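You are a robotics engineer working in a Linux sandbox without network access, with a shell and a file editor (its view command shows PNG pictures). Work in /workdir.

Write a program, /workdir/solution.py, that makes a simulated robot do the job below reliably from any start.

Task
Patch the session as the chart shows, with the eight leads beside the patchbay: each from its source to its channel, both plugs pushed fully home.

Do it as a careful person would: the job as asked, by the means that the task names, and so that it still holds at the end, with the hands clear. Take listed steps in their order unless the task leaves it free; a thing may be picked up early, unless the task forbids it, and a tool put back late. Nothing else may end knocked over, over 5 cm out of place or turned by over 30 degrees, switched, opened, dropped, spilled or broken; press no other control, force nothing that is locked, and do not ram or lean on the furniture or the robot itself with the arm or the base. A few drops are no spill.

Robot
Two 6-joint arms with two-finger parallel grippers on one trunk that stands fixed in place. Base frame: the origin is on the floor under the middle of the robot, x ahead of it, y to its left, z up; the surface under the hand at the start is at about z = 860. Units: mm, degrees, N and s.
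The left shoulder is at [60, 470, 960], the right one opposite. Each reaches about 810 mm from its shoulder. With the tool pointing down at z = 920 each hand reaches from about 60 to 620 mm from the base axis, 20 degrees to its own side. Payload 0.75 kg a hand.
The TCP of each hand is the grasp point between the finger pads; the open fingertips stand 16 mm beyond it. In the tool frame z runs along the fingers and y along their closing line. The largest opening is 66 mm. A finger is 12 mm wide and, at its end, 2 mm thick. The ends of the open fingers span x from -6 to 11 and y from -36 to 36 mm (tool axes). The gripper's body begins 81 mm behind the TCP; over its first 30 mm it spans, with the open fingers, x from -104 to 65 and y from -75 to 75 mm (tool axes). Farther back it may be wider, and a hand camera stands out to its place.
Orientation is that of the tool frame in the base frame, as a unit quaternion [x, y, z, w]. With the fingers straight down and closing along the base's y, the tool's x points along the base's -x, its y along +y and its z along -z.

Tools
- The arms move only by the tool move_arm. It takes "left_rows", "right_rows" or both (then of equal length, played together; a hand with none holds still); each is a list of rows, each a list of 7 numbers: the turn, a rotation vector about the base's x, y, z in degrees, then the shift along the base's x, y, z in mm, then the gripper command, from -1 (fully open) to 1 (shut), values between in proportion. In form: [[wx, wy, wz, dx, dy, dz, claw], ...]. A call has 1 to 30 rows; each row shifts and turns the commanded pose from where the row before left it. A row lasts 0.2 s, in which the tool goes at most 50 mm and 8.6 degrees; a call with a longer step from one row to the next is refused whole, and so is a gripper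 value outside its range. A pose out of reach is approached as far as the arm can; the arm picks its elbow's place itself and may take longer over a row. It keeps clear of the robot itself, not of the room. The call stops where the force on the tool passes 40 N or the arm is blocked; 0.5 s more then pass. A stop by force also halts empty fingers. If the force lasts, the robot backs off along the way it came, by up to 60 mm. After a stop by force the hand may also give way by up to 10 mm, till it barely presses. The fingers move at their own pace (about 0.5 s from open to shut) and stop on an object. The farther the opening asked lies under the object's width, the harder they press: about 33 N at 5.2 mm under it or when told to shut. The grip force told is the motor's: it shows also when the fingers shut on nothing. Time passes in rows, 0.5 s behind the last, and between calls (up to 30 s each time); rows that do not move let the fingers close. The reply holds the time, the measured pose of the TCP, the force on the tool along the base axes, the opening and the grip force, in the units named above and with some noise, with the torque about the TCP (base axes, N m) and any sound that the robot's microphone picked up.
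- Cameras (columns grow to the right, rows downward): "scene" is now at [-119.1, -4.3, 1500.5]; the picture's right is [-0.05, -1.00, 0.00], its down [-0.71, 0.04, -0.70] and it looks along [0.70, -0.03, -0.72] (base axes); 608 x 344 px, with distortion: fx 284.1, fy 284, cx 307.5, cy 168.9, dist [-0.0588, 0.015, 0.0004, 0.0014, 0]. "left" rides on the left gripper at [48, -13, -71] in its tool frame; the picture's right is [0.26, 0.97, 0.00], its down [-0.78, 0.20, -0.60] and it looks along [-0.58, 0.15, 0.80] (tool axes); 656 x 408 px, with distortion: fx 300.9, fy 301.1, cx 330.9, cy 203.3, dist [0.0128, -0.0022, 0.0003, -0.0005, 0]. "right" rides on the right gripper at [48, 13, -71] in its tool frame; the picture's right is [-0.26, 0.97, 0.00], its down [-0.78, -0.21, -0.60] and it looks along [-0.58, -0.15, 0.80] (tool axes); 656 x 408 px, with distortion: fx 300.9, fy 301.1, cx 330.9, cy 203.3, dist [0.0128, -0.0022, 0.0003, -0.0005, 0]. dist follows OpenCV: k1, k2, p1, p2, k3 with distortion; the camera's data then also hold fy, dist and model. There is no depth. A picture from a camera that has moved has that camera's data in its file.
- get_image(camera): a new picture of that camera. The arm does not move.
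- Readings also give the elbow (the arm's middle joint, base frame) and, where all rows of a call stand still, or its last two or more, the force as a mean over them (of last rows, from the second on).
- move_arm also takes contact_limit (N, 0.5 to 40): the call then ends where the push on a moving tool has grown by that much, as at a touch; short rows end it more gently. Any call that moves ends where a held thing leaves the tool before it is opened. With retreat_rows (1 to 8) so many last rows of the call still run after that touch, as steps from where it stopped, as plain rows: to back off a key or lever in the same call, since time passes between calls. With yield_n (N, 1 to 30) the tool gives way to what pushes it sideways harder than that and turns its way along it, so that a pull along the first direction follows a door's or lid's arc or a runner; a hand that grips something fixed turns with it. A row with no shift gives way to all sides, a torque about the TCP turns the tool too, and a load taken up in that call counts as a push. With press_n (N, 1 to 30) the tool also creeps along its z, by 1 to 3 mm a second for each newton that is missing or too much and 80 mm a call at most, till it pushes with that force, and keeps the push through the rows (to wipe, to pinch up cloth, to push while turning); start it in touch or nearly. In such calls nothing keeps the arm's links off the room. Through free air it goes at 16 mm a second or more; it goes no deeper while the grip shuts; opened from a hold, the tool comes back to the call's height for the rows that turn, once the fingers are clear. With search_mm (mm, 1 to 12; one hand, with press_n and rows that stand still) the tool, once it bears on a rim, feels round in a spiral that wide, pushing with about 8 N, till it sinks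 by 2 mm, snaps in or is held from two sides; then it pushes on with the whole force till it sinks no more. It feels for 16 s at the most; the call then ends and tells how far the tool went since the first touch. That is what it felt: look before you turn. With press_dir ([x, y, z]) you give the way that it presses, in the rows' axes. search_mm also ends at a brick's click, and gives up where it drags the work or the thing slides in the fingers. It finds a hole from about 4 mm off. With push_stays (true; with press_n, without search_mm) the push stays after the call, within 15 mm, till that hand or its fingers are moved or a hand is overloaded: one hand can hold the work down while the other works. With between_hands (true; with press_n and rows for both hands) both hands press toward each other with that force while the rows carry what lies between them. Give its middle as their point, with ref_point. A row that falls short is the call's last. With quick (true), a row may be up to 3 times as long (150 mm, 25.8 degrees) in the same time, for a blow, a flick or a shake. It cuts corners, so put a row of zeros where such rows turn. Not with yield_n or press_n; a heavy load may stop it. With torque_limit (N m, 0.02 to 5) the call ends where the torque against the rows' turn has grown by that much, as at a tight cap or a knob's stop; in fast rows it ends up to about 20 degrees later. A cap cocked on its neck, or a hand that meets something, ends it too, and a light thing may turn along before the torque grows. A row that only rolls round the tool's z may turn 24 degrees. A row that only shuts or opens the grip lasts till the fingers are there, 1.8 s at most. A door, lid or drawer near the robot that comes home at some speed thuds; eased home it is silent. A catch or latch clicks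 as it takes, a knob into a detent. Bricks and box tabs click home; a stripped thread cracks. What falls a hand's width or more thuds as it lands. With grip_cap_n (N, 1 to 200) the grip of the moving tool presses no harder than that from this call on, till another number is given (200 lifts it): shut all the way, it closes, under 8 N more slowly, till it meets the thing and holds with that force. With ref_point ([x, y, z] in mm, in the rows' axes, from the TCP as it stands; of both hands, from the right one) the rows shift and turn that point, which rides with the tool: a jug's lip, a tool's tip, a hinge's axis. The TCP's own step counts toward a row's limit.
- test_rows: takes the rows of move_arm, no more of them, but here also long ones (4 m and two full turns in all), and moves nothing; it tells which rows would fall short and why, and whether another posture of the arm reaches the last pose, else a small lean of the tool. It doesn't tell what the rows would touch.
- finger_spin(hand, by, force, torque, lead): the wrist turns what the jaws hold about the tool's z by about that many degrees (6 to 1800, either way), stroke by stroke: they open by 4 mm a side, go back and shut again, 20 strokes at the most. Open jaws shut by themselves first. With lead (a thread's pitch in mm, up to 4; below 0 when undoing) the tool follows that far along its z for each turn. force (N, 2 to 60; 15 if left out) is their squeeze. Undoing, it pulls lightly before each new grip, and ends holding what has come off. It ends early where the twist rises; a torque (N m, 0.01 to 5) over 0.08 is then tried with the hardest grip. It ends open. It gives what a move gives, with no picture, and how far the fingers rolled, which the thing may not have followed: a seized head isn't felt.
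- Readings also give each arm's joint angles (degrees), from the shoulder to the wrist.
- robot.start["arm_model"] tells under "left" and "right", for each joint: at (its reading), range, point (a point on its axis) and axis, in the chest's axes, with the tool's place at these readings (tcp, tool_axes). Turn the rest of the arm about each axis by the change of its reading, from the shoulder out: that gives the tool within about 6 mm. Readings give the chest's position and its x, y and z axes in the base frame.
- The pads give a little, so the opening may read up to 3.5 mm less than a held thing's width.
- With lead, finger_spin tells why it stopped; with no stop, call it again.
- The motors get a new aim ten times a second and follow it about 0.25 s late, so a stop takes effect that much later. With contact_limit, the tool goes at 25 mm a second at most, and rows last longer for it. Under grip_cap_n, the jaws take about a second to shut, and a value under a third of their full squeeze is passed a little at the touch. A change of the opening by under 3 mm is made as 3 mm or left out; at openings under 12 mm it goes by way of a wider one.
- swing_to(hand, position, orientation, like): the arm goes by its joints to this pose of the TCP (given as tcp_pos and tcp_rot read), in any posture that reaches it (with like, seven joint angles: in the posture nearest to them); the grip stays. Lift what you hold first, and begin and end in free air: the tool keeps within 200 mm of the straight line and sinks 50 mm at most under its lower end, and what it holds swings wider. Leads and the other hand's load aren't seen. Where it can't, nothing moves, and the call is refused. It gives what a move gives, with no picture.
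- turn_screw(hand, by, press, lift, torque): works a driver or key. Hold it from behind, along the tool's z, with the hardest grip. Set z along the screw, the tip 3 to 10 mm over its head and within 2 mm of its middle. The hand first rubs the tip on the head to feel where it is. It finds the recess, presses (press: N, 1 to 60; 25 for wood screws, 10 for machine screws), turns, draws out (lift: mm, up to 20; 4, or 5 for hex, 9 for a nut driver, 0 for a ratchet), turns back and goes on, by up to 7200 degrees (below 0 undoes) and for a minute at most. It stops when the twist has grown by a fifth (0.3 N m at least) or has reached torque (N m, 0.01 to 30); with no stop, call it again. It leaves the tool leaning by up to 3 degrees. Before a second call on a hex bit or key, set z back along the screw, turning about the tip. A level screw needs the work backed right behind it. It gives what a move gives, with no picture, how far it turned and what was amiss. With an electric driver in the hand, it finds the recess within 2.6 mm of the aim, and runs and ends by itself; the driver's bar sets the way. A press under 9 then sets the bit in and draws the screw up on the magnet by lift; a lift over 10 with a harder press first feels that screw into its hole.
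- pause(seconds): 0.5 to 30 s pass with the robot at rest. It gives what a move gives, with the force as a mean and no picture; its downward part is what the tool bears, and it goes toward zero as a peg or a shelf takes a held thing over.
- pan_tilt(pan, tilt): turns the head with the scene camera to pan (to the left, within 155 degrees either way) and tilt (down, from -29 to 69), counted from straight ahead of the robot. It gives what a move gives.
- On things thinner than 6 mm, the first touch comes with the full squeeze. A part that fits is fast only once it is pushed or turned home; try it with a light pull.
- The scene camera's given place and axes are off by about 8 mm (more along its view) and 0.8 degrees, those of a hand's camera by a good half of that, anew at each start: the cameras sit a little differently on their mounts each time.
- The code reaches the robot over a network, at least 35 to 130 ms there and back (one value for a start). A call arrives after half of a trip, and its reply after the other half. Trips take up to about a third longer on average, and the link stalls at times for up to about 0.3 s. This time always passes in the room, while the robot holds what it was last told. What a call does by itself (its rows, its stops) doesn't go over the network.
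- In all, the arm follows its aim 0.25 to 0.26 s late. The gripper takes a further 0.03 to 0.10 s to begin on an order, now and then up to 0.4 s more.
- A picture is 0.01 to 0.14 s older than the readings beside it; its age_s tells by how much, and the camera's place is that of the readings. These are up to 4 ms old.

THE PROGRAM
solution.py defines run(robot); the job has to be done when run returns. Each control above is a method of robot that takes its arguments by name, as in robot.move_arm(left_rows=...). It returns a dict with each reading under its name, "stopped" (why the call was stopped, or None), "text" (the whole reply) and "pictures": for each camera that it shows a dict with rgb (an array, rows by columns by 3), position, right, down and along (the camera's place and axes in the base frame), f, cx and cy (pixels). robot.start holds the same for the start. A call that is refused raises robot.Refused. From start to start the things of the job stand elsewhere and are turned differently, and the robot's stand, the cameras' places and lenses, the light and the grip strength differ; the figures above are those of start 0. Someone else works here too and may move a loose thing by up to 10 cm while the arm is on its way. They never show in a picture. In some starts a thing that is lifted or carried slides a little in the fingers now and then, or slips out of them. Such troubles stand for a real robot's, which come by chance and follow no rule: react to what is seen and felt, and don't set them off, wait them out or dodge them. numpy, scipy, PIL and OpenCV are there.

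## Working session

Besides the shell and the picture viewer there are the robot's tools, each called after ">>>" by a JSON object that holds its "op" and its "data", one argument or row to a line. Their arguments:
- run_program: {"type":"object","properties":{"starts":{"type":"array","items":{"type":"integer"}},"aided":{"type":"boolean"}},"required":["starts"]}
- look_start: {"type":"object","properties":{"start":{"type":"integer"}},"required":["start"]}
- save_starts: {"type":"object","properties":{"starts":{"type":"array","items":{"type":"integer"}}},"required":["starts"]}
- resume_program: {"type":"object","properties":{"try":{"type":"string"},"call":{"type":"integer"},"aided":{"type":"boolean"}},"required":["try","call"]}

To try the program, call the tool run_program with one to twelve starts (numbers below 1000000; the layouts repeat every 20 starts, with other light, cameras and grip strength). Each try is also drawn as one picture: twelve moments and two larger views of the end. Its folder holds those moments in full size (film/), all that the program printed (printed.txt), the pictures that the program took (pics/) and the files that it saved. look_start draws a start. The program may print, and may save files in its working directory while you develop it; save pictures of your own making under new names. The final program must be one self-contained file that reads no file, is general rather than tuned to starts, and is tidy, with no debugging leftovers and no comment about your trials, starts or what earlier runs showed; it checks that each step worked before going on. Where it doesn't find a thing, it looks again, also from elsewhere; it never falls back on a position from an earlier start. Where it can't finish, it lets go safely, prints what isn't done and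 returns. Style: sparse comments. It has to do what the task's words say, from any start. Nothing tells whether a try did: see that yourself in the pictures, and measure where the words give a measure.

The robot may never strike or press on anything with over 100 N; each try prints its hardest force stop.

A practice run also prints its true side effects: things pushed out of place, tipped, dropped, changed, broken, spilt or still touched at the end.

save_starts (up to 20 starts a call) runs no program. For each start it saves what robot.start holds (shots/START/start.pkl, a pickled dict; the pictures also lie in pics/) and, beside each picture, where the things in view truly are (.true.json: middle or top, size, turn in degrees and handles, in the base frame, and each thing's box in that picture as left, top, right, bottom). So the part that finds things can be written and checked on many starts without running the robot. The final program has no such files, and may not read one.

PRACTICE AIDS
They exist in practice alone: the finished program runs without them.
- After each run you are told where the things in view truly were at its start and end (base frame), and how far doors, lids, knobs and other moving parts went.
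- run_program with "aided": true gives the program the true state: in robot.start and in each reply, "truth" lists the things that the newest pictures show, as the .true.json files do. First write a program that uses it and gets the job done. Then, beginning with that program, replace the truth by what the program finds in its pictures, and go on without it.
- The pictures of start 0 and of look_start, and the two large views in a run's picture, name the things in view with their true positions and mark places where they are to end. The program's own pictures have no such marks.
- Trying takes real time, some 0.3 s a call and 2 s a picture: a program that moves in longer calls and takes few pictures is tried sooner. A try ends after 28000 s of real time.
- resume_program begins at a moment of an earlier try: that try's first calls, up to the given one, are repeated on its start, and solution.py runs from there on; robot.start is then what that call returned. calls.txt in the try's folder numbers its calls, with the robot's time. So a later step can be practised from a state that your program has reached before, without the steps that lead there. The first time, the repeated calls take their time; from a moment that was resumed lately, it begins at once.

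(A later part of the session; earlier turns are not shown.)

```bash
cd /workdir; cat src/p5_job.py; sed -n 1,260p src/p6_job.py
```

```text
CHART = {"red": (1, 3), "blue": (2, 1), "yellow": (3, 5), "green": (4, 2),
         "orange": (5, 7), "white": (6, 4), "purple": (7, 8), "pink": (8, 6)}
JACKS = list(product(("source", "channel"), range(1, 9)))
# Where a plug's middle lies in the tool's frame when the fingers hold its body, or bear on it from behind.
PAD, BEYOND = np.array([5.5, 0.0, 9.0]), np.array([16.8, 0.0, 28.8])
GRIP_ANGLE, PARKED_DEPTH, HOME_DEPTH, DOUBTED = 28.0, 17.0, TIP - COLLAR, 0.5
SPAN, SURE, ANGLES = 200.0, 0.43, (6.0, 38.0)


def gripped(angle, middle=np.array([4.0, 0.0, 10.0])):
    return Plug(middle, np.array([np.sin(np.radians(angle)), 0.0, np.cos(np.radians(angle))]))


def poised(held, bearing, tip):
    """The tool's pose that holds a plug upright with its tip at a point."""
    axes = upright(bearing, hand_angle(held))
    return tip - axes @ tip_of(held), axes


def wall_spots():
    """Places on the patchbay's front and cheeks, each with the bearing from which a plug is set against it."""
    spots = [(-BAY_HALF[0], y, 0) for y in range(-133, 134, 38)]
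    for side in (1, -1):
        spots += [(x, side * BAY_HALF[1], -side * bearing) for x, bearing in ((0, 90), (-30, 90), (-54, 110))]
        spots += [(-BAY_HALF[0], side * 159, side * 20)]
    return spots


def pivoting(held, point, bearing, lean, goal):
    """Poses that swing a held plug to `goal` degrees from the fingers, its tip pressed against a wall at a point."""
    ahead, poses = about_z(bearing) @ EX, []
    for share in np.linspace(0, 1, 8):
        now = lean * (1 - share ** 2)
        axes, plug = upright(bearing, now), gripped(now + (hand_angle(held) - lean) * (1 - share) + goal * share, held.middle)
        poses.append((point + ahead * (4 - 5 * share) - axes @ (tip_of(plug) - plug.axis * SHAFT_RADIUS), axes))
    return poses


def hand_points(gap):
    """Points on the fingers, the camera and the body of the gripper, in the tool's frame."""
    finger = ((16, 0, 11, 2), (4, -5, 15, 5), (-8, -8, 18, 8), (-20, -10, 22, 11), (-32, -12, 26, 14),
              (-45, -15, 30, 16), (-63, -20, 28, 22))
    points = [(x, k * (gap / 2 + out * share), z)
              for z, back, front, out in finger for x in (back, front) for k in (-1, 1) for share in (0, 1)]
    points += [(x, y, z) for x, z in ((45, -60), (55, -59), (64, -58), (71, -67), (78, -77)) for y in range(-33, 34, 11)]
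    points += product((-35, 35), (-42 - gap / 2, 42 + gap / 2), (-81,))
    points += product((-104, -70), (-25, 25), (-105, -135))
    return np.array(points + list(product((-45, 45), (-45, 45), (-200,))), float)


def outside_rod(points, first, last, radius):
    share = np.clip((points - first) @ (last - first) / np.sum((last - first) ** 2), 0, 1)
    return np.linalg.norm(points - first - share[..., None] * (last - first), axis=-1) - radius


def outside_fixtures(points):
    """Distance from the patchbay's sides, the chart behind it and the things at the back; floors may be touched."""
    x, y, z = np.moveaxis(points, -1, 0)
    bay = np.max([np.abs(x) - BAY_HALF[0], np.abs(y) - BAY_HALF[1], np.where(z > -1.5, z + 8, z)], 0)
    chart = np.max([0.3 * (z + BAY_HEIGHT) - 0.95 * (x - 85), y - 250, -200 - y, z - 250], 0)
    return np.min([bay, chart, np.maximum(200 - x, z - 45), z + BAY_HEIGHT + 10], 0)


def goals_of(colour):
    return list(zip(("source", "channel"), CHART[colour]))


def winding(way):
    """By how many degrees a cord winds round the hand while its plugs, one after the other, go from jack to jack."""
    (first, one), (second, other) = way
    return sum(abs(wrap(heading(jack(*fixed) - jack(*end)) - heading(jack(*fixed) - jack(*start))))
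               for start, end, fixed in ((first, one, second), (second, other, one)))


def route(colour, side, seated, reach, barred=()):
    """The cheapest way for a lead that lies on one side: its cost and, plug by plug, the first jack and the goal.

    A plug that one hand can't bring to its goal is stood loosely in a free jack, from where it is taken on.
    The first plug stays near its own side, so that the second isn't dragged onto the panel."""
    standing, goals = [key for key in seated if seated[key] == colour], goals_of(colour)
    free = [key for key in JACKS if key not in seated and side in reach[key]]
    spots = {key: jack(*key) for key in JACKS}
    crowd = {key: sum(abs(key[1] - other[1]) + (key[0] != other[0]) <= 1 for other in seated) for key in JACKS}

    def stops(index, goal):
        options = []
        for key in standing[index:index + 1] or free:
            drag = np.interp(side * spots[key][1], (-133, 57, 133), (4.3, 0.1, 0)) if index == 0 else 0
            if index == len(standing) and key in barred:
                continue
            if key == goal:
                options.append((drag, key))
            elif key not in goals and reach[key] & reach[goal]:
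                way = abs(spots[key][1] - spots[goal][1]) / 400
                options.append((drag + 1.5 + way + 0.25 * crowd[key] + 0.3 * (key[0] == "source"), key))
        return sorted(options)[:6]

    ways = []
    for one, other in (goals, goals[::-1]):
        for (cost, first), (more, second) in product(stops(0, one), stops(1, other)):
            strain = max(np.linalg.norm(spots[first] - spots[second]) - SPAN, 0)
            if first != second and strain < 37:
                way = [(first, one), (second, other)]
                ways.append((cost + more + strain / 4 + min(winding(way), winding(way[::-1])) / 120, way))
    return min(ways, default=(50, None))


def working_order(places, reach):
    """The order of the leads, given by their distances to the left: inner ones first, unless free jacks would run out."""
    @lru_cache(None)
    def best(left):
        seated = {key: colour for colour in places if colour not in left for key in goals_of(colour)}
        options = []
        for colour in left:
            between = sum(0 < places[other] / places[colour] < 1 for other in left)
            cost, rest = best(tuple(other for other in left if other != colour))
            options.append((cost + 4 * between + route(colour, np.sign(places[colour]), seated, reach)[0], (colour,) + rest))
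        return min(options, default=(0, ()))

    return best(tuple(places))[1]


class Job:
    def __init__(self, robot):
        self.robot = robot
        self.hands = {1: Hand(robot, "left"), -1: Hand(robot, "right")}
        self.loose = {colour: [] for colour in CHART}
        self.seated, self.proud, self.reach, self.sides = {}, {}, {}, {}
        self.bay, self.setbacks = None, 0

    def standing(self, colour):
        return [key for key in self.seated if self.seated[key] == colour]

    def done(self, colour):
        return all(self.seated.get(key) == colour and not self.proud[key] for key in goals_of(colour))

    def disturb(self, colour, but=None, more=()):
        """From here on, the places of the lead's loose plugs are mere guesses."""
        places = [*more, *(plug.middle for plug in self.loose[colour] if plug is not but)]
        self.loose[colour] = [Plug(np.r_[place[:2], floor_at(place) + RADIUS], -EX, 0.0) for place in places]

    def clearance(self, place, axes, gap, but=None):
        """Distance of the hand from what it could hit, for one pose or many. The fingertips may slide along a wall."""
        points = place[..., None, :] + hand_points(gap) @ np.swapaxes(axes, -1, -2)
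        rods = [(jack(*key), jack(*key) + UP * (height + self.proud[key]), radius)
                for key in self.seated if key is not but for height, radius in ((28, RADIUS), (42, 4))]
        for plug in sum(self.loose.values(), []):
            if plug is not but and np.linalg.norm(place - plug.middle, axis=-1).min() < 120:
                rods += [(plug.middle - 10 * plug.axis, plug.middle + 15 * plug.axis, RADIUS), (plug.middle, tip_of(plug), 2)]
        rooms = np.min([outside_fixtures(points)] + [outside_rod(points, *rod) for rod in rods], 0)
        return (rooms + np.interp(hand_points(gap)[:, 2], (-30, 4), (0, 6))).min(-1)

    def nearest_hand(self, spot):
        return min(self.hands.values(), key=lambda hand: np.linalg.norm(hand.shoulder() - spot) - hand.side * spot[1])

    def use(self, hand):
        """Takes the other hand out of the way."""
        other = self.hands[-hand.side]
        if other.side * other.pose()[0][1] < 290:
            self.rest(other)
        return hand

    def rest(self, hand):
        hand.rise(150)
        hand.go(hand.within_reach(np.array([-50, hand.side * 350, 170]), upright(hand.side * 140)), pace=48)

    def scene(self):
        return View(self.robot.get_image(camera="scene")["pictures"]["scene"])

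    def bay_has_moved(self):
        view, (origin, yaw, _) = self.scene(), self.bay
        note("log", "bay", *find_bay(view), find_bay(view, origin, [yaw], (6, 6))[2])  #DEV
        return find_bay(view)[2] > max(find_bay(view, origin, [yaw], (6, 6))[2] + 0.12, 0.45)

    def look(self, hand):
        view = hand.look()
        if hand.marks < 6 and self.bay_has_moved():
            raise Trouble("the patchbay has moved")
        return view

    def set_out(self):
        """Finds the patchbay, sets each hand's readings right by it, and looks for the leads."""
        for hand in self.hands.values():
            hand.rise(150)
            hand.go((hand.shoulder() + about_z(-15 * hand.side) @ [210, 0, 150], upright(180)), gap=OPEN)
        for pan in (25, -25, 0, 0):
            self.bay = find_bay(self.scene())
            note("log", "bay", *self.bay)  #DEV
            if self.bay[2] > 0.45:
                break
            self.robot.pan_tilt(pan=pan, tilt=48)
        else:
            raise Trouble("the patchbay is not to be seen")
        self.loose = {colour: [] for colour in CHART}
        for hand in self.hands.values():
            hand.expect_bay(*self.bay[:2])
            self.calibrate(hand)
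            for distance in (275, 430):
                self.survey(hand, np.array([10, hand.side * distance, -43]), CHART)
        self.reach = {key: {side for side, hand in self.hands.items() if self.stance(hand, key, gripped(GRIP_ANGLE - 2), (0,)) is not None}
                      for key in JACKS}
        for colour, plugs in sorted(self.loose.items(), key=lambda item: not item[1]):
            emptier = -1 if sum(np.sign(list(self.sides.values()))) > 0 else 1
            self.sides[colour] = np.mean([plug.middle[1] for plug in plugs]) if plugs else self.sides.get(colour, 400 * emptier)

    def calibrate(self, hand):
        views = [hand.snap()]
        for bearing in (180, 150, 210):
            hand.go(hand.within_reach(np.array([-30, hand.side * 300, 140]), upright(bearing, -15)))
            views.append(hand.snap())
            shift = mount_shift([view.at(hand.mount.place, hand.mount.axes) for view in views], hand.gap)
            note("log", "mount", shift)  #DEV
            if shift is not None:
                hand.mount_shift = shift
                break
        for distance, height, bearing in ((160, 135, 80), (130, 170, 100), (190, 150, 60)):
            hand.go(hand.within_reach(np.array([-20, hand.side * distance, height]), upright(hand.side * bearing, -10)))
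            view = hand.look(anew=True)
            if hand.marks:
                hand.white = hand.white + white_of(view)
                return
        raise Trouble("a hand's camera doesn't find the patchbay")

    def survey(self, hand, spot, colours, bearing=180):
        options = []
        for swing, lean in product(range(-120, 121, 30), (-15, 5)):
            axes = upright(bearing + swing, lean)
            place = spot - axes @ [-24, 0, 150]
            options.append((abs(swing) / 30 + (lean > 0) + max(25 - self.clearance(place, axes, OPEN), 0), place, axes))
        for _, place, axes in sorted(options, key=lambda option: option[0]):
            if hand.joints_for(place, axes) is not None:
                hand.go(*hand.over_cords(place, axes), (place, axes), gap=OPEN, pace=48)
                return self.sight(hand.look(), colours, spot, 170)
        return []

    def sight(self, view, colours, around, within):
        """Notes the loose plugs that a view shows, and returns them."""
        def is_standing(plug, colour):
            ray = unit(plug.middle - view.place)
            return any(outside_rod(plug.middle, jack(*key), jack(*key) + UP * TIP, 10) < 0 or self.seated[key] == colour
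                       and np.linalg.norm(np.cross(self.expected(key).middle - view.place, ray)) < 13 for key in self.seated)

        seen = []
        for colour in colours:
            fresh = [plug for plug in loose_plugs(view, colour, around, within) if plug.quality > SURE and not is_standing(plug, colour)]
            note("plugs", view, colour, fresh)  #DEV
            old = [plug for plug in self.loose[colour]
                   if all(np.linalg.norm(plug.middle - new.middle) > 18 for new in fresh)]
            self.loose[colour] = (fresh + old)[:2 - len(self.standing(colour))]
            seen += [plug for plug in self.loose[colour] if any(plug is new for new in fresh)]
        return seen

    def find(self, colour):
        """The loose plugs of a lead, the outer one first. Where the lead has been handled, they are looked for anew."""
        known, standing = self.loose[colour], self.standing(colour)
        if sum(plug.quality > SURE for plug in known) < 2:
            guess = max((plug.middle for plug in known), key=lambda middle: abs(middle[1]), default=np.array([0, self.sides[colour], -43]))
            for key in standing:
                away = (guess - jack(*key)) * [1, 1, 0]
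                guess = guess - unit(away + 1e-6) * max(np.linalg.norm(away) - 210, 0)
            spots = [np.array([x, y, RADIUS + floor_at([x, y])]) for x in (-50, 60) for y in range(-480, 481, 120) if x < 0 or abs(y) > 200]
            spots = [spot for spot in spots if all(np.linalg.norm(spot - jack(*key)) < 280 for key in standing)]
            spots = [guess] + sorted(spots, key=lambda spot: np.linalg.norm(spot - guess))
            for spot in spots[:3] if standing else spots:
                hand = self.use(self.nearest_hand(spot))
                if self.survey(hand, spot, [colour], hand.side * 120):
                    break
            self.loose[colour] = [plug for plug in self.loose[colour] if plug.quality > SURE]
        return sorted(self.loose[colour], key=lambda plug: -abs(plug.middle[1]))

    def grasp(self, hand, plug):
        """The tool's pose and opening for a loose plug, chosen to keep clear of what is around it, or None."""
        level, options = unit(np.cross(plug.axis + 1e-3 * EX, UP)), []
        level = unit(np.cross(np.cross(plug.axis, level), plug.axis))
        for angle, roll, skew in product((28, 40, 55, 65, 73, 81, 90, 100, 108), range(-180, 180, 10), (0, -12, 12)):
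            axes = tool_axes(plug.axis, turn(plug.axis * np.radians(roll)) @ level, angle)
            slant = np.degrees(np.arccos(np.clip(-axes[2, 2], -1, 1)))
            if slant < 50:
                cost = 0.06 * angle + 1.5 * (angle > 30) + (slant / 25) ** 2 + 4 * abs(axes[2, 1]) + 0.2 * abs(skew)
                options.append((cost, axes @ about_z(skew)))
        if not options:
            return None
        costs, axes = (np.array(part) for part in zip(*options))
        choices = []
        for gap in (30, 22):
            corners = plug.middle + (hand_points(gap)[:8] - PAD) @ axes.swapaxes(1, 2)
            short = np.clip((floor_at(plug.middle) - corners[..., 2]).max(1), 0, None) / -axes[:, 2, 2]
            places = plug.middle - axes @ PAD - axes[..., 2] * short[:, None]
            room = np.min([self.clearance(places - axes[..., 2] * back, axes, gap, plug) for back in (0, 12, 30, 55)], 0)
            total = costs + 0.3 * (30 - gap) + np.clip(10 - room, 0, None) + 0.5 * short + 3 * np.clip(short - 4, 0, None)
            choices += [choice for choice in zip(total, room, places, axes, [gap] * len(axes)) if choice[1] > 0]
        for cost, room, place, axes, gap in sorted(choices, key=lambda choice: choice[0])[:300]:
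            if all(hand.joints_for(place - axes[:, 2] * back, axes) is not None for back in (0, 30, 55)):
                note("log", "grasp", cost, room, gap, np.degrees(np.arccos(np.clip([axes[:, 2] @ plug.axis, -axes[2, 2]], -1, 1))))  #DEV
                return place, axes, gap
        return None

    def pick(self, hand, colour, plug, grasp):
        for _ in range(2):
            place, axes, gap = grasp
            hover = hand.within_reach(place - axes[:, 2] * 55 + axes[:, 0] * 20 * (axes[:, 0] @ plug.axis) ** 2, axes)
            wide = next((wide for wide in (OPEN, 50) if self.clearance(*hover, wide, plug) > 8), 36)
            above = hand.within_reach(np.r_[hover[0][:2], max(hover[0][2] + 40, 85)], axes)
            hand.go(*hand.over_cords(*above), above, hover, gap=wide)
            seen = self.sight(hand.look(), [colour], plug.middle, 70)
            if not seen:
                self.disturb(colour)
                raise Trouble("a plug is not where it was")
            before, plug = plug, min(seen, key=lambda other: np.linalg.norm(other.middle - plug.middle))
            grasp = self.grasp(hand, plug)
            if grasp is None:
                raise Trouble("a plug can't be gripped where it lies")
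            if np.linalg.norm(plug.middle - before.middle) < 25 and np.linalg.norm(turn_of(grasp[1] @ axes.T)) < 0.45:
                break
        place, axes, gap = grasp
        self.disturb(colour, but=plug)
        hand.go(*[(place - axes[:, 2] * back, axes) for back in (50, 42, 28, 22, 14)], gap=gap, pace=14)
        hand.settle(place - UP, axes, matter=(1, 1, 0))
        hand.grip(0)
        self.take_up(hand, plug, 40 if floor_at(plug.middle) else 85)
        self.inspect(hand, colour, 4, 8)

    def take_up(self, hand, plug, height):
        place, axes = hand.pose()
        note("log", "picked at", axes.T @ (plug.middle - place))  #DEV
        if not hand.holds():
            raise Trouble("the fingers missed the plug")
        way = -plug.axis if plug.axis[2] < -0.95 else unit(UP - axes[:, 2])
        hand.go(*[hand.within_reach(place + way * rise, axes) for rise in (20, max(40, height - place[2]))], touching=True, pace=25)
        hand.held = Plug(axes.T @ (plug.middle - place) * [1, 0, 1], unit(axes.T @ plug.axis * [1, 0, 1]))

    def inspect(self, hand, colour, slide, swing):
        """Measures anew how the plug sits in the fingers, if need be with the hand turned aside."""
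        for aside in (25, -50, 25):
            if not hand.holds():
                raise Trouble("the plug has slipped out")
            view = hand.look().within(*hand.pose())
            held = held_plug(view, colour, hand.held, slide, swing)
            sure = held.quality > (0.2 if np.linalg.norm(tip_of(held) - tip_of(hand.held)) < 1.5 * slide else 0.33)
            if held.quality < 0.4:
                other = max((held_plug(view, colour, gripped(angle), 7, 20) for angle in (20, 60, 100)), key=lambda plug: plug.quality)
                if other.quality > max(held.quality + 0.04, 0.33):
                    held, sure = other, True
            note("held", hand, view, colour, held)  #DEV
            if sure:
                hand.held = held
                return
            place, axes = hand.pose()
            hand.go(hand.within_reach(place + UP * 12, about_z(aside) @ axes))
        self.lay_down(hand, colour)
        raise Trouble("the plug can't be seen in the fingers")

    def lay_down(self, hand, colour):
        """Puts the held plug on the desk beside the patchbay, or before it where the cord is too short for that."""
        spot, axes = np.array([-10, hand.side * 235]), upright(hand.side * 120, -10)
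        for key in self.standing(colour):
            if np.linalg.norm(spot - jack(*key)[:2]) > SPAN + 20:
                spot, axes = np.array([-100, jack(*key)[1] + hand.side * 100]), upright(hand.side * 90)
        place = np.r_[spot, 7 - BAY_HEIGHT + max(-(axes @ tip_of(hand.held))[2], 15)]
        hand.rise(110)
        hand.go(hand.within_reach(np.r_[spot, 110], axes), hand.within_reach(place, axes))
        hand.grip(24, grip_cap_n=200)
        hand.held = None
        self.disturb(colour, more=[place])
        hand.rise(70)

    def straighten(self, hand, colour, key, goal):
        """Swings the plug toward the line of the fingers, by its tip against a side of the patchbay. Tells whether it could."""
        held, anchors, options = hand.held, [jack(*key) + UP * 50 for key in self.standing(colour)], []
        leans = {max(hand_angle(held) + dip - 90, 0): dip for dip in (0, 10, 20, 30)}
        for (x, y, bearing), z, lean in product(wall_spots(), (-32, -22), leans):
            poses = pivoting(held, np.array([x, y, z]), bearing, lean, goal)
            place, axes = poses[0]
            room = self.clearance(*map(np.array, zip(*poses)), 12).min()
            boot = place + axes @ (held.middle + held.axis * (BOOT - 12))
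            stretch = max((np.linalg.norm(boot - anchor) for anchor in anchors), default=0)
            cost = ((30 - leans[lean]) / 12) ** 2 + 0.6 * max(7 - room, 0) + 0.08 * (z + 32) + 0.5 * (bearing % 90 > 0)
            cost += np.linalg.norm(place - hand.pose()[0]) / 100 + np.linalg.norm(place - jack(*key)) / 200
            cost += max(stretch - 220, 0) / 8 if anchors else 2 * (abs(bearing) < 45)
            if room > -1 and stretch < 250:
```

```bash
cd /workdir; sed -n 260,572p src/p6_job.py; cat e.py; cat d_tail.py
```

```text
            if room > -1 and stretch < 250:
                options.append((cost, room, leans[lean], poses, about_z(bearing) @ -EX))
        for cost, room, dip, poses, out in sorted(options, key=lambda option: option[0]):
            (place, axes), (last, last_axes) = poses[0], poses[-1]
            before = [(place + out * 22 + UP * 60, axes), (place + out * 20 + UP * 10, axes), (place + out * 18, axes)]
            after = [(last, last_axes), (last, last_axes), (last + out * 12 + UP * 5, last_axes), (last + out * 14 + UP * 45, last_axes)]
            if all(hand.joints_for(*pose) is not None for pose in before[:1] + poses[::3] + after[-1:]):
                break
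        else:
            return False
        note("log", "pivot", cost, room, dip, place + axes @ tip_of(held), goal)  #DEV
        hand.go(*hand.over_panel(*before[0]), *before)
        hand.go(*poses, pace=10, grip_cap_n=10)
        hand.held = gripped(goal + 7, held.middle)
        hand.go(*after, touching=True, pace=25, grip_cap_n=200)
        self.inspect(hand, colour, 4, 12)
        return True

    def stance(self, hand, key, held, swings=range(-60, 61, 10)):
        """The bearing from which the hand holds a plug upright in a jack, clear of the plugs around it, or None."""
        options, target, liked = [], jack(*key), (0, 30, -30)[self.setbacks % 3]
        for swing in swings:
            bearing = hand.inward(target) + swing
            room = self.clearance(*poised(held, bearing, target - UP * HOME_DEPTH), 24, key)
            options.append((0.05 * abs(swing - liked) + max(0.0, 10 - room), bearing))
        for _, bearing in sorted(options):
            if all(hand.joints_for(*poised(held, bearing, target + UP * z)) is not None for z in (25, -36)):
                return bearing
        return None

    def carry(self, hand, target, bearing):
        """Takes the held plug to a point over the panel, no higher than the plugs on the way ask."""
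        here = hand.tip()
        crowded = any(outside_rod(jack(*key), here * [1, 1, 0], target * [1, 1, 0] + 1e-3, 55) < 0 for key in self.seated)
        height = 75 if crowded and np.linalg.norm((here - target)[:2]) > 15 else 25
        place, axes = hand.pose()
        poses = [(place + UP * (height - 10 - here[2]), axes)] * bool(here[2] < height - 15)
        poses += [poised(hand.held, bearing, np.r_[target[:2], z]) for z in (height, target[2])]
        hand.go(*[hand.within_reach(*pose) for pose in poses])

    def insert(self, hand, colour, key, bearing):
        """Stands the held plug in a jack, short of the catch."""
        target = jack(*key)

        def at(z):
            return poised(hand.held, bearing, target + UP * z)

        self.carry(hand, target + UP * 24, bearing)
        self.inspect(hand, colour, 3, 6)
        if not ANGLES[0] < hand_angle(hand.held) < ANGLES[1] + 5:
            raise Trouble("the plug sits askew in the fingers")
        hand.go(at(9), pace=10)
        for _ in range(9):
            held = held_plug(self.look(hand).within(*hand.pose()), colour, hand.held, 2, 4)
            note("log", "   refit", tip_of(held) - tip_of(hand.held), held.quality, hand.marks)  #DEV
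            if held.quality > 0.33 and np.linalg.norm(tip_of(held) - tip_of(hand.held)) > 1.8:
                hand.held = held
            off = hand.tip() - target
            note("tip", hand, colour, key)  #DEV
            if off[2] < -4 and np.linalg.norm(off[:2]) < 4:
                break
            if off[2] > 6 or np.linalg.norm(off[:2]) > 1.6:
                hand.go(at(3.5), pace=10, touching=off[2] < 1)
            else:
                hand.go(at(-9), pace=7)
        else:
            raise Trouble("the plug doesn't enter")
        hand.go(at(-PARKED_DEPTH), pace=5, push=7, touching=True)
        note("tip", hand, colour, key)  #DEV
        self.seated[key], self.proud[key] = colour, max(HOME_DEPTH + hand.tip()[2], 5)
        self.let_go(hand, key)

    def let_go(self, hand, key):
        hand.held = None
        hand.go(hand.pose(), touching=True)
        hand.grip(24)
        hand.withdraw()
        self.gauge(hand.look(), key)

    def expected(self, key):
        return Plug(jack(*key) + UP * (COLLAR + self.proud[key]), -UP, 0.0)

    def gauge(self, view, key):
        """The plug in a jack as a view shows it, or else as it was left. Notes how far it stands proud."""
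        plug = standing_plug(view, self.seated[key], jack(*key))
        note("standing", view, self.seated[key], key, plug)  #DEV
        height = plug.middle[2] - NUT_TOP - COLLAR
        if plug.quality > 0.3 or plug.quality > 0.22 and height > 5:
            self.proud[key] = height if height > (0.8 if self.proud[key] else 2.5) else 0
        return plug if plug.quality > 0.22 else self.expected(key)

    def hover(self, hand, key):
        """Brings the open fingers over a standing plug. Returns the plug and the tool's axes for it."""
        held = gripped(GRIP_ANGLE, PAD)
        bearing = self.stance(hand, key, held)
        if bearing is None:
            self.reach[key] = self.reach[key] - {hand.side} or {-hand.side}
            raise Trouble("a jack is out of reach")
        place, axes = poised(held, bearing, jack(*key) - UP * PARKED_DEPTH)
        near = hand.within_reach(place - axes[:, 2] * 50, axes)
        above = hand.within_reach(np.r_[near[0][:2], 140], axes)
        detour = [*hand.over_cords(*above), above] if np.linalg.norm(hand.pose()[0] - near[0]) > 55 else []
        hand.go(*detour, near, gap=28, pace=48)
        return self.gauge(self.look(hand), key), axes

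    def close_at(self, hand, place, axes):
        hand.go((place - axes[:, 2] * 22, axes), (place - axes[:, 2] * 12, axes), gap=28, pace=14)
        hand.settle(place, axes)
        hand.grip(0)

    def pull(self, hand, key):
        """Takes a plug out of the jack in which it stands."""
        plug, axes = self.hover(hand, key)
        self.close_at(hand, plug.middle - axes @ PAD, axes)
        if hand.gap < 6 and not plug.quality:
            self.disturb(self.seated.pop(key), more=[plug.middle])
        self.take_up(hand, plug, 0)
        del self.seated[key]

    def press(self, colour):
        """Pushes a standing plug home: the fingers shut on its boot and bear on its body."""
        key, hand = min(((key, self.hands[side]) for key in goals_of(colour) if self.proud[key] for side in self.reach[key]),
                        key=lambda pair: np.linalg.norm(pair[1].pose()[0] - jack(*pair[0])))
        plug, axes = self.hover(self.use(hand), key)
        if not self.proud[key]:
            return hand.withdraw()
        self.close_at(hand, plug.middle - axes @ BEYOND + UP * 4, axes)
        note("log", "closed at", hand.pose()[0] + hand.pose()[1] @ BEYOND - plug.middle, "gap", hand.gap)  #DEV
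        home, again = jack(*key) + UP * COLLAR - axes @ BEYOND, self.proud[key] == DOUBTED
        snapped = self.bear_down(hand, home, axes, (27, 31) if again else (25, 28, 31, 34, 36, 38, 39, 40))
        felt = hand.pose()[0][2] - home[2]
        note("log", "felt", felt, snapped, hand.force)  #DEV
        if snapped or felt > -6:
            self.proud[key] = 0 if snapped or again and felt < 5 else max(felt - 2, 2)
        self.let_go(hand, key)
        if self.proud[key]:
            if felt <= -6:
                self.pull(hand, key)
            raise Trouble("the plug doesn't go home")

    def bear_down(self, hand, home, axes, forces):
        """Pushes harder each time till the plug snaps in. One that binds on the way is rocked instead."""
        snaps, push, aside, binds = hand.heard.count("snap"), 12, np.zeros(3), False
        for force in forces:
            before = hand.pose()[0][2] - home[2]
            aim = home + aside + UP * max(before - 12, -1)
            steps = [2 * EX, 2 * EY, -2 * EX, -2 * EY] if binds else [UP * 3]
            try:
                hand.go(*[(aim + step, axes) for step in [*steps, 0]], pace=10, push=push, touching=True)
                felt = np.linalg.norm(hand.force)
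            except Trouble:
                felt = 43
            hand.look()
            off = hand.pose()[0] - home
            note("log", "   pushed", off, round(push), aside, binds)  #DEV
            if hand.heard.count("snap") > snaps or off[2] < -8:
                break
            binds = off[2] > max(7.5, before - 2)
            aside = np.clip(aside - 0.7 * off * [1, 1, 0], -4, 4)
            push += np.clip((min(force, 28) if binds else force) - felt, -10, 8 if binds or off[2] < 7.5 else 0)
        return hand.heard.count("snap") > snaps

    def tow(self, colour):
        """Draws a lead onto the desk by its standing plug, so that the loose one comes to lie in the open."""
        key = self.standing(colour)[0]
        hand = self.use(min((self.hands[side] for side in self.reach[key]), key=lambda hand: -hand.side * self.sides[colour]))
        self.pull(hand, key)
        way = [np.r_[jack(*key)[:2], 190], (-20, hand.side * 300, 190), (-20, hand.side * 420, 90), (-10, hand.side * 400, 10)]
        poses = [hand.within_reach(*poised(hand.held, hand.inward(np.array(tip)), np.array(tip))) for tip in way]
        hand.go(*poses, pace=25, grip_cap_n=14)
        hand.grip(0, grip_cap_n=200)
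        self.sides[colour], self.loose[colour] = hand.side * 300, []
        self.inspect(hand, colour, 4, 10)

    def place(self, hand, colour):
        """Sets the held plug into the next jack of the lead's route."""
        goal, barred = GRIP_ANGLE - 8, set()
        while way := route(colour, hand.side, self.seated, self.reach, barred)[1]:
            note("log", "route", way)  #DEV
            key, angle = way[len(self.standing(colour))][0], hand_angle(hand.held)
            if ANGLES[0] < angle < ANGLES[1]:
                bearing = self.stance(hand, key, hand.held)
                if bearing is not None:
                    return self.insert(hand, colour, key, bearing)
                barred.add(key)
            elif ANGLES[1] <= angle < 118 and goal > 5 and self.straighten(hand, colour, key, goal):
                goal -= 6
            else:
                break
        self.lay_down(hand, colour)
        raise Trouble("the plug has to be gripped anew")

    def shift(self, colour):
        """Takes a plug that stands in a spare jack on to its goal."""
        standing, goals, moves = self.standing(colour), goals_of(colour), []
        for key, (goal, other_goal) in product(standing, (goals, goals[::-1])):
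            if key not in goals and goal not in self.seated and self.reach[key] & self.reach[goal]:
                other = next((other for other in standing if other != key), other_goal)
                cost = winding([(key, goal), (other, other_goal)]) + 3 * max(np.linalg.norm(jack(*goal) - jack(*other)) - SPAN, 0)
                moves.append((cost + 300 * (not self.reach[other] & self.reach[other_goal]), key, goal))
        if not moves:
            raise Trouble("a goal is taken or out of reach")
        _, key, goal = min(moves)
        hand = self.use(min((self.hands[side] for side in self.reach[key] & self.reach[goal]),
                            key=lambda hand: np.linalg.norm(hand.shoulder() - jack(*goal))))
        self.pull(hand, key)
        bearing = self.stance(hand, goal, hand.held)
        if bearing is None:
            self.reach[goal] = self.reach[goal] - {hand.side} or {-hand.side}
            raise Trouble("a jack is out of reach")
        self.insert(hand, colour, goal, bearing)

    def advance(self, colour):
        """Moves one plug of the lead a stage on. None is pushed home before both stand in their goals."""
        standing = self.standing(colour)
        for hand in self.hands.values():
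            if hand.held:
                return self.place(hand, colour)
        if len(standing) == 2:
            return self.press(colour) if set(standing) == set(goals_of(colour)) else self.shift(colour)
        for plug in self.find(colour):
            hand = self.nearest_hand(plug.middle)
            if route(colour, hand.side, self.seated, self.reach)[1] is None:
                return self.shift(colour)
            grasp = self.grasp(hand, plug)
            if grasp:
                return self.pick(self.use(hand), colour, plug, grasp)
        if not standing:
            raise Trouble("no plug of the lead can be gripped")
        self.tow(colour)

    def recover(self, colour):
        """Gets the hands clear after a step that failed, and finds the patchbay anew if it has moved."""
        for hand in self.hands.values():
            with suppress(Trouble):
                if hand.held and not hand.holds():
                    hand.held = None
                    self.disturb(colour, more=[hand.pose()[0]])
                if hand.gap < 20:
                    hand.grip(0 if hand.held else 26, grip_cap_n=200)
                hand.rise(90)
        with suppress(Trouble):
            if self.bay_has_moved():
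                self.empty_hands(colour)
                self.set_out()

    def empty_hands(self, colour):
        for hand in self.hands.values():
            if hand.held:
                with suppress(Trouble):
                    self.lay_down(hand, colour)
            if hand.gap < 20:
                hand.held = None
                hand.grip(26, grip_cap_n=200)

    def patch(self, colour):
        self.setbacks = 0
        for _ in range(24):
            if self.done(colour) or self.setbacks > 9:
                break
            try:
                self.advance(colour)
            except Trouble as trouble:
                note("log", "TROUBLE", trouble)  #DEV
                self.setbacks += 1
                self.recover(colour)
            note("point", colour, self.proud and {key[0][0] + str(key[1]): self.seated[key][:2] + str(round(self.proud[key])) for key in self.seated})  #DEV
        self.empty_hands(colour)

    def review(self):
        """Looks the patchbay over. If a plug was heard to come out, those that can't be seen are put down for another push."""
        unsure = {key for key in self.seated if not self.proud[key]}
        for y in (114, 38, -38, -114):
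            place = np.array([-95, y, 105])
            hand = self.use(self.nearest_hand(place))
            pose = hand.within_reach(place, upright(180, 10))
            hand.go(*hand.over_cords(*pose), pose, gap=OPEN, pace=48)
            view = hand.look()
            unsure -= {key for key in unsure if abs(jack(*key)[1] - y) < 100 and self.gauge(view, key).quality}
        note("log", "unsure", unsure)  #DEV
        if any("pop" in hand.heard for hand in self.hands.values()):
            self.proud.update(dict.fromkeys(unsure, DOUBTED))

    def work(self):
        self.set_out()
        order = working_order(self.sides, self.reach)
        note("log", "order", order, {side: "".join(key[0][0] + str(key[1]) for key in JACKS if side in self.reach[key]) for side in (1, -1)})  #DEV
        note("point", "start")  #DEV
        self.patch_all(order)

    def patch_all(self, order):
        for lap in range(3):
            for colour in order:
                if not self.done(colour):
                    if self.bay_has_moved():
                        self.set_out()
                    self.patch(colour)
            if lap == 0:
                with suppress(Trouble):
                    self.review()


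def run(robot):
    job = Job(robot)
    try:
        job.work()
    except Trouble as trouble:
        print("Stopped:", trouble)
    for hand in job.hands.values():
        with suppress(Trouble):
            job.rest(hand)
    left = [colour for colour in CHART if not job.done(colour)]
    print("Not patched: " + ", ".join(left) if left else "All eight leads are patched.")
def exp(job):
    Dev.most=12; Dev.until=1250
    job.work()
    for hand in job.hands.values(): job.rest(hand)
    job.scene(); print([c for c in CHART if not job.done(c)], Dev.troubles)
def run(robot): dev_run(robot,exp)
import os, pickle, time, traceback
np.set_printoptions(precision=1, suppress=True, linewidth=220)
class Dev:
    troubles=0; most=99; until=1e9; log=None; calls=[]; n=0; robot=None; recs=[]; last=None; truth=None; job=None; clock=0; t0=time.time()
def dlog(*a):
    if Dev.log is None: Dev.log=open('log.txt','w'); os.makedirs('im',exist_ok=True)
    print(f'[{Dev.n} {Dev.clock:.0f}]',*[round(float(x),2) if isinstance(x,float) else x for x in a],file=Dev.log,flush=True)
class Spy:
    def __init__(s,robot): s._r=robot; s.start=robot.start; s.Refused=robot.Refused
    def __getattr__(s,k):
        f=getattr(s._r,k)
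        def call(**kw):
            r=f(**kw); Dev.n+=1; Dev.clock=r.get('clock',Dev.clock)
            if Dev.clock>Dev.until: raise RuntimeError('out of time')
            Dev.calls.append((Dev.n,k,kw,{a:b for a,b in r.items() if a not in('pictures','text')}))
            if k=='get_image':
                c=kw['camera']; p=r['pictures'][c]; Dev.last=f'im/{Dev.n:04d}_{c[0]}.png'
                cv2.imwrite(Dev.last,p['rgb'][...,::-1]); T=r.get('truth'); Dev.truth=T['things'] if isinstance(T,dict) else T
            elif k=='move_arm':
                h='left' if 'left_rows' in kw else 'right'
                dlog('mv',h[0],len(kw[h+'_rows']),{a:b for a,b in kw.items() if 'rows' not in a and a!='press_dir'} or '',np.array(r[h+'_tcp_pos']),'F',np.array(r[h+'_contact_force']),'gap',r[h+'_finger_gap'],r[h+'_grip_force'],r['stopped'] or '',r.get('heard') or '',r.get(f'the {h} tool went since the first touch') or '')
            return r
        return call
def rec(kind,view,**kw):
    Dev.recs.append(dict(kind=kind,file=Dev.last,pic={k:v for k,v in view.picture.items() if k!='rgb'},place=view.place,axes=view.axes,white=Dev.job.hands[1 if Dev.last[-5]=='l' else -1].white,truth=Dev.truth,**kw))
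def note(kind,*a):
    if kind=='log':
        dlog(*a)
        if a[0]=='TROUBLE':
            Dev.troubles+=1
            if Dev.troubles>=Dev.most: raise RuntimeError('enough troubles')
    elif kind=='path':
        h,path=a
        if Dev.job:
            c=[Dev.job.clearance(*h.pose(q),h.gap) for q in path]
            if min(c)<3: dlog('   tight',np.array(c).round())
    elif kind=='look':
        h,prior,view,reach,fit=a
        if fit: dlog('   look',h.name[0],h.pose()[0],'marks',fit[2:],'reach',reach,'moved',view.place-prior.place)
        rec('look',view,pose=h.pose(),hand=h.name,prior=(prior.place,prior.axes),seated=dict(Dev.job.seated))
    elif kind=='plugs':
        view,c,P=a
        if P: dlog('   plugs',c,[(p.middle.round(),round(heading(p.axis)),round(np.degrees(np.arcsin(p.axis[2]))),round(float(p.quality),2)) for p in P])
    elif kind=='held':
        h,view,c,p=a; place,axes=h.pose()
        dlog('   held',p.middle,'angle',hand_angle(p),'side',float(np.degrees(p.axis[1])),'q',float(p.quality),'tip',place+axes@(p.middle+p.axis*TIP),[((h.frame()[1].T@(t['centre']-h.frame()[0])).round().astype(int).tolist(),t['tilt']) for t in Dev.truth or [] if t['name']==c+' patch plug'])
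        rec('held',view,colour=c,pose=(place,axes),plug=tuple(p),hand=h.name)
    elif kind=='standing':
        view,c,key,p=a; o,F,_=Dev.job.hands[1 if Dev.last[-5]=='l' else -1].frame(); T=[t for t in Dev.truth or [] if t['name']==c+' patch plug']
        t=min(T,key=lambda t:np.linalg.norm(t['centre']-(o+F@jack(*key)))) if T else None
        dlog('   standing',c,key,p.middle-jack(*key)-UP*COLLAR,np.degrees(p.axis[:2]),'q',float(p.quality),t and (t['centre'],t['tilt']))
        rec('standing',view,colour=c,key=key,plug=tuple(p))
    elif kind=='tip':
        h,c,key=a; p,A=h.pose(); H=h.held or gripped(GRIP_ANGLE,BEYOND); o,F,_=h.frame(); T=[t for t in Dev.truth or [] if t['name']==c+' patch plug']
        t=min(T,key=lambda t:np.linalg.norm(t['centre']-(o+F@p))) if T else None
        dlog('T',key,'tip',p+A@tip_of(H)-jack(*key),'lean',np.degrees((A@H.axis)[:2]),t and (t['centre'],t['tilt']))
    elif kind=='point':
        job=Dev.job; state=dict(job.__dict__,robot=None,hands={k:dict(h.__dict__,robot=None,chain=None,mount=(h.mount.place,h.mount.axes)) for k,h in job.hands.items()})
        def plain(x):
            if isinstance(x,Plug): return ('Plug',)+tuple(x)
            if isinstance(x,dict): return {k:plain(v) for k,v in x.items()}
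            if isinstance(x,list): return [plain(v) for v in x]
            return x
        pickle.dump((Dev.n,plain(state)),open(f'ck_{Dev.n:04d}.pkl','wb')); dlog('== point',*a); pickle.dump(Dev.recs,open('recs.pkl','wb'))
def dev_job(robot,resume=None):
    spy=Spy(robot)
    if resume:
        folder=resume.rsplit('/',1)[0]
        spy.start=pickle.load(open(f'/workdir/runs/{folder}/start.pkl','rb'))
    pickle.dump(dict(spy.start),open('start.pkl','wb'))
    job=Dev.job=Job(spy)
    if resume:
        def full(x):
            if isinstance(x,tuple) and x and isinstance(x[0],str) and x[0]=='Plug': return Plug(*x[1:])
            if isinstance(x,dict): return {k:full(v) for k,v in x.items()}
            if isinstance(x,list): return [full(v) for v in x]
            return x
        Dev.n,state=pickle.load(open(f'/workdir/runs/{resume}.pkl','rb')); state=full(state)
        for k,h in job.hands.items(): h.__dict__.update({a:b for a,b in state['hands'][k].items() if a not in('robot','chain','mount')})
        job.__dict__.update({a:b for a,b in state.items() if a not in('robot','hands')})
    return job
def dev_run(robot,f,resume=None):
    try: f(dev_job(robot,resume))
    except Exception: dlog(traceback.format_exc()); print(traceback.format_exc()[-600:])
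    finally: pickle.dump(Dev.recs,open('recs.pkl','wb')); pickle.dump(Dev.calls,open('calls.pkl','wb')); dlog('real',time.time()-Dev.t0)
```

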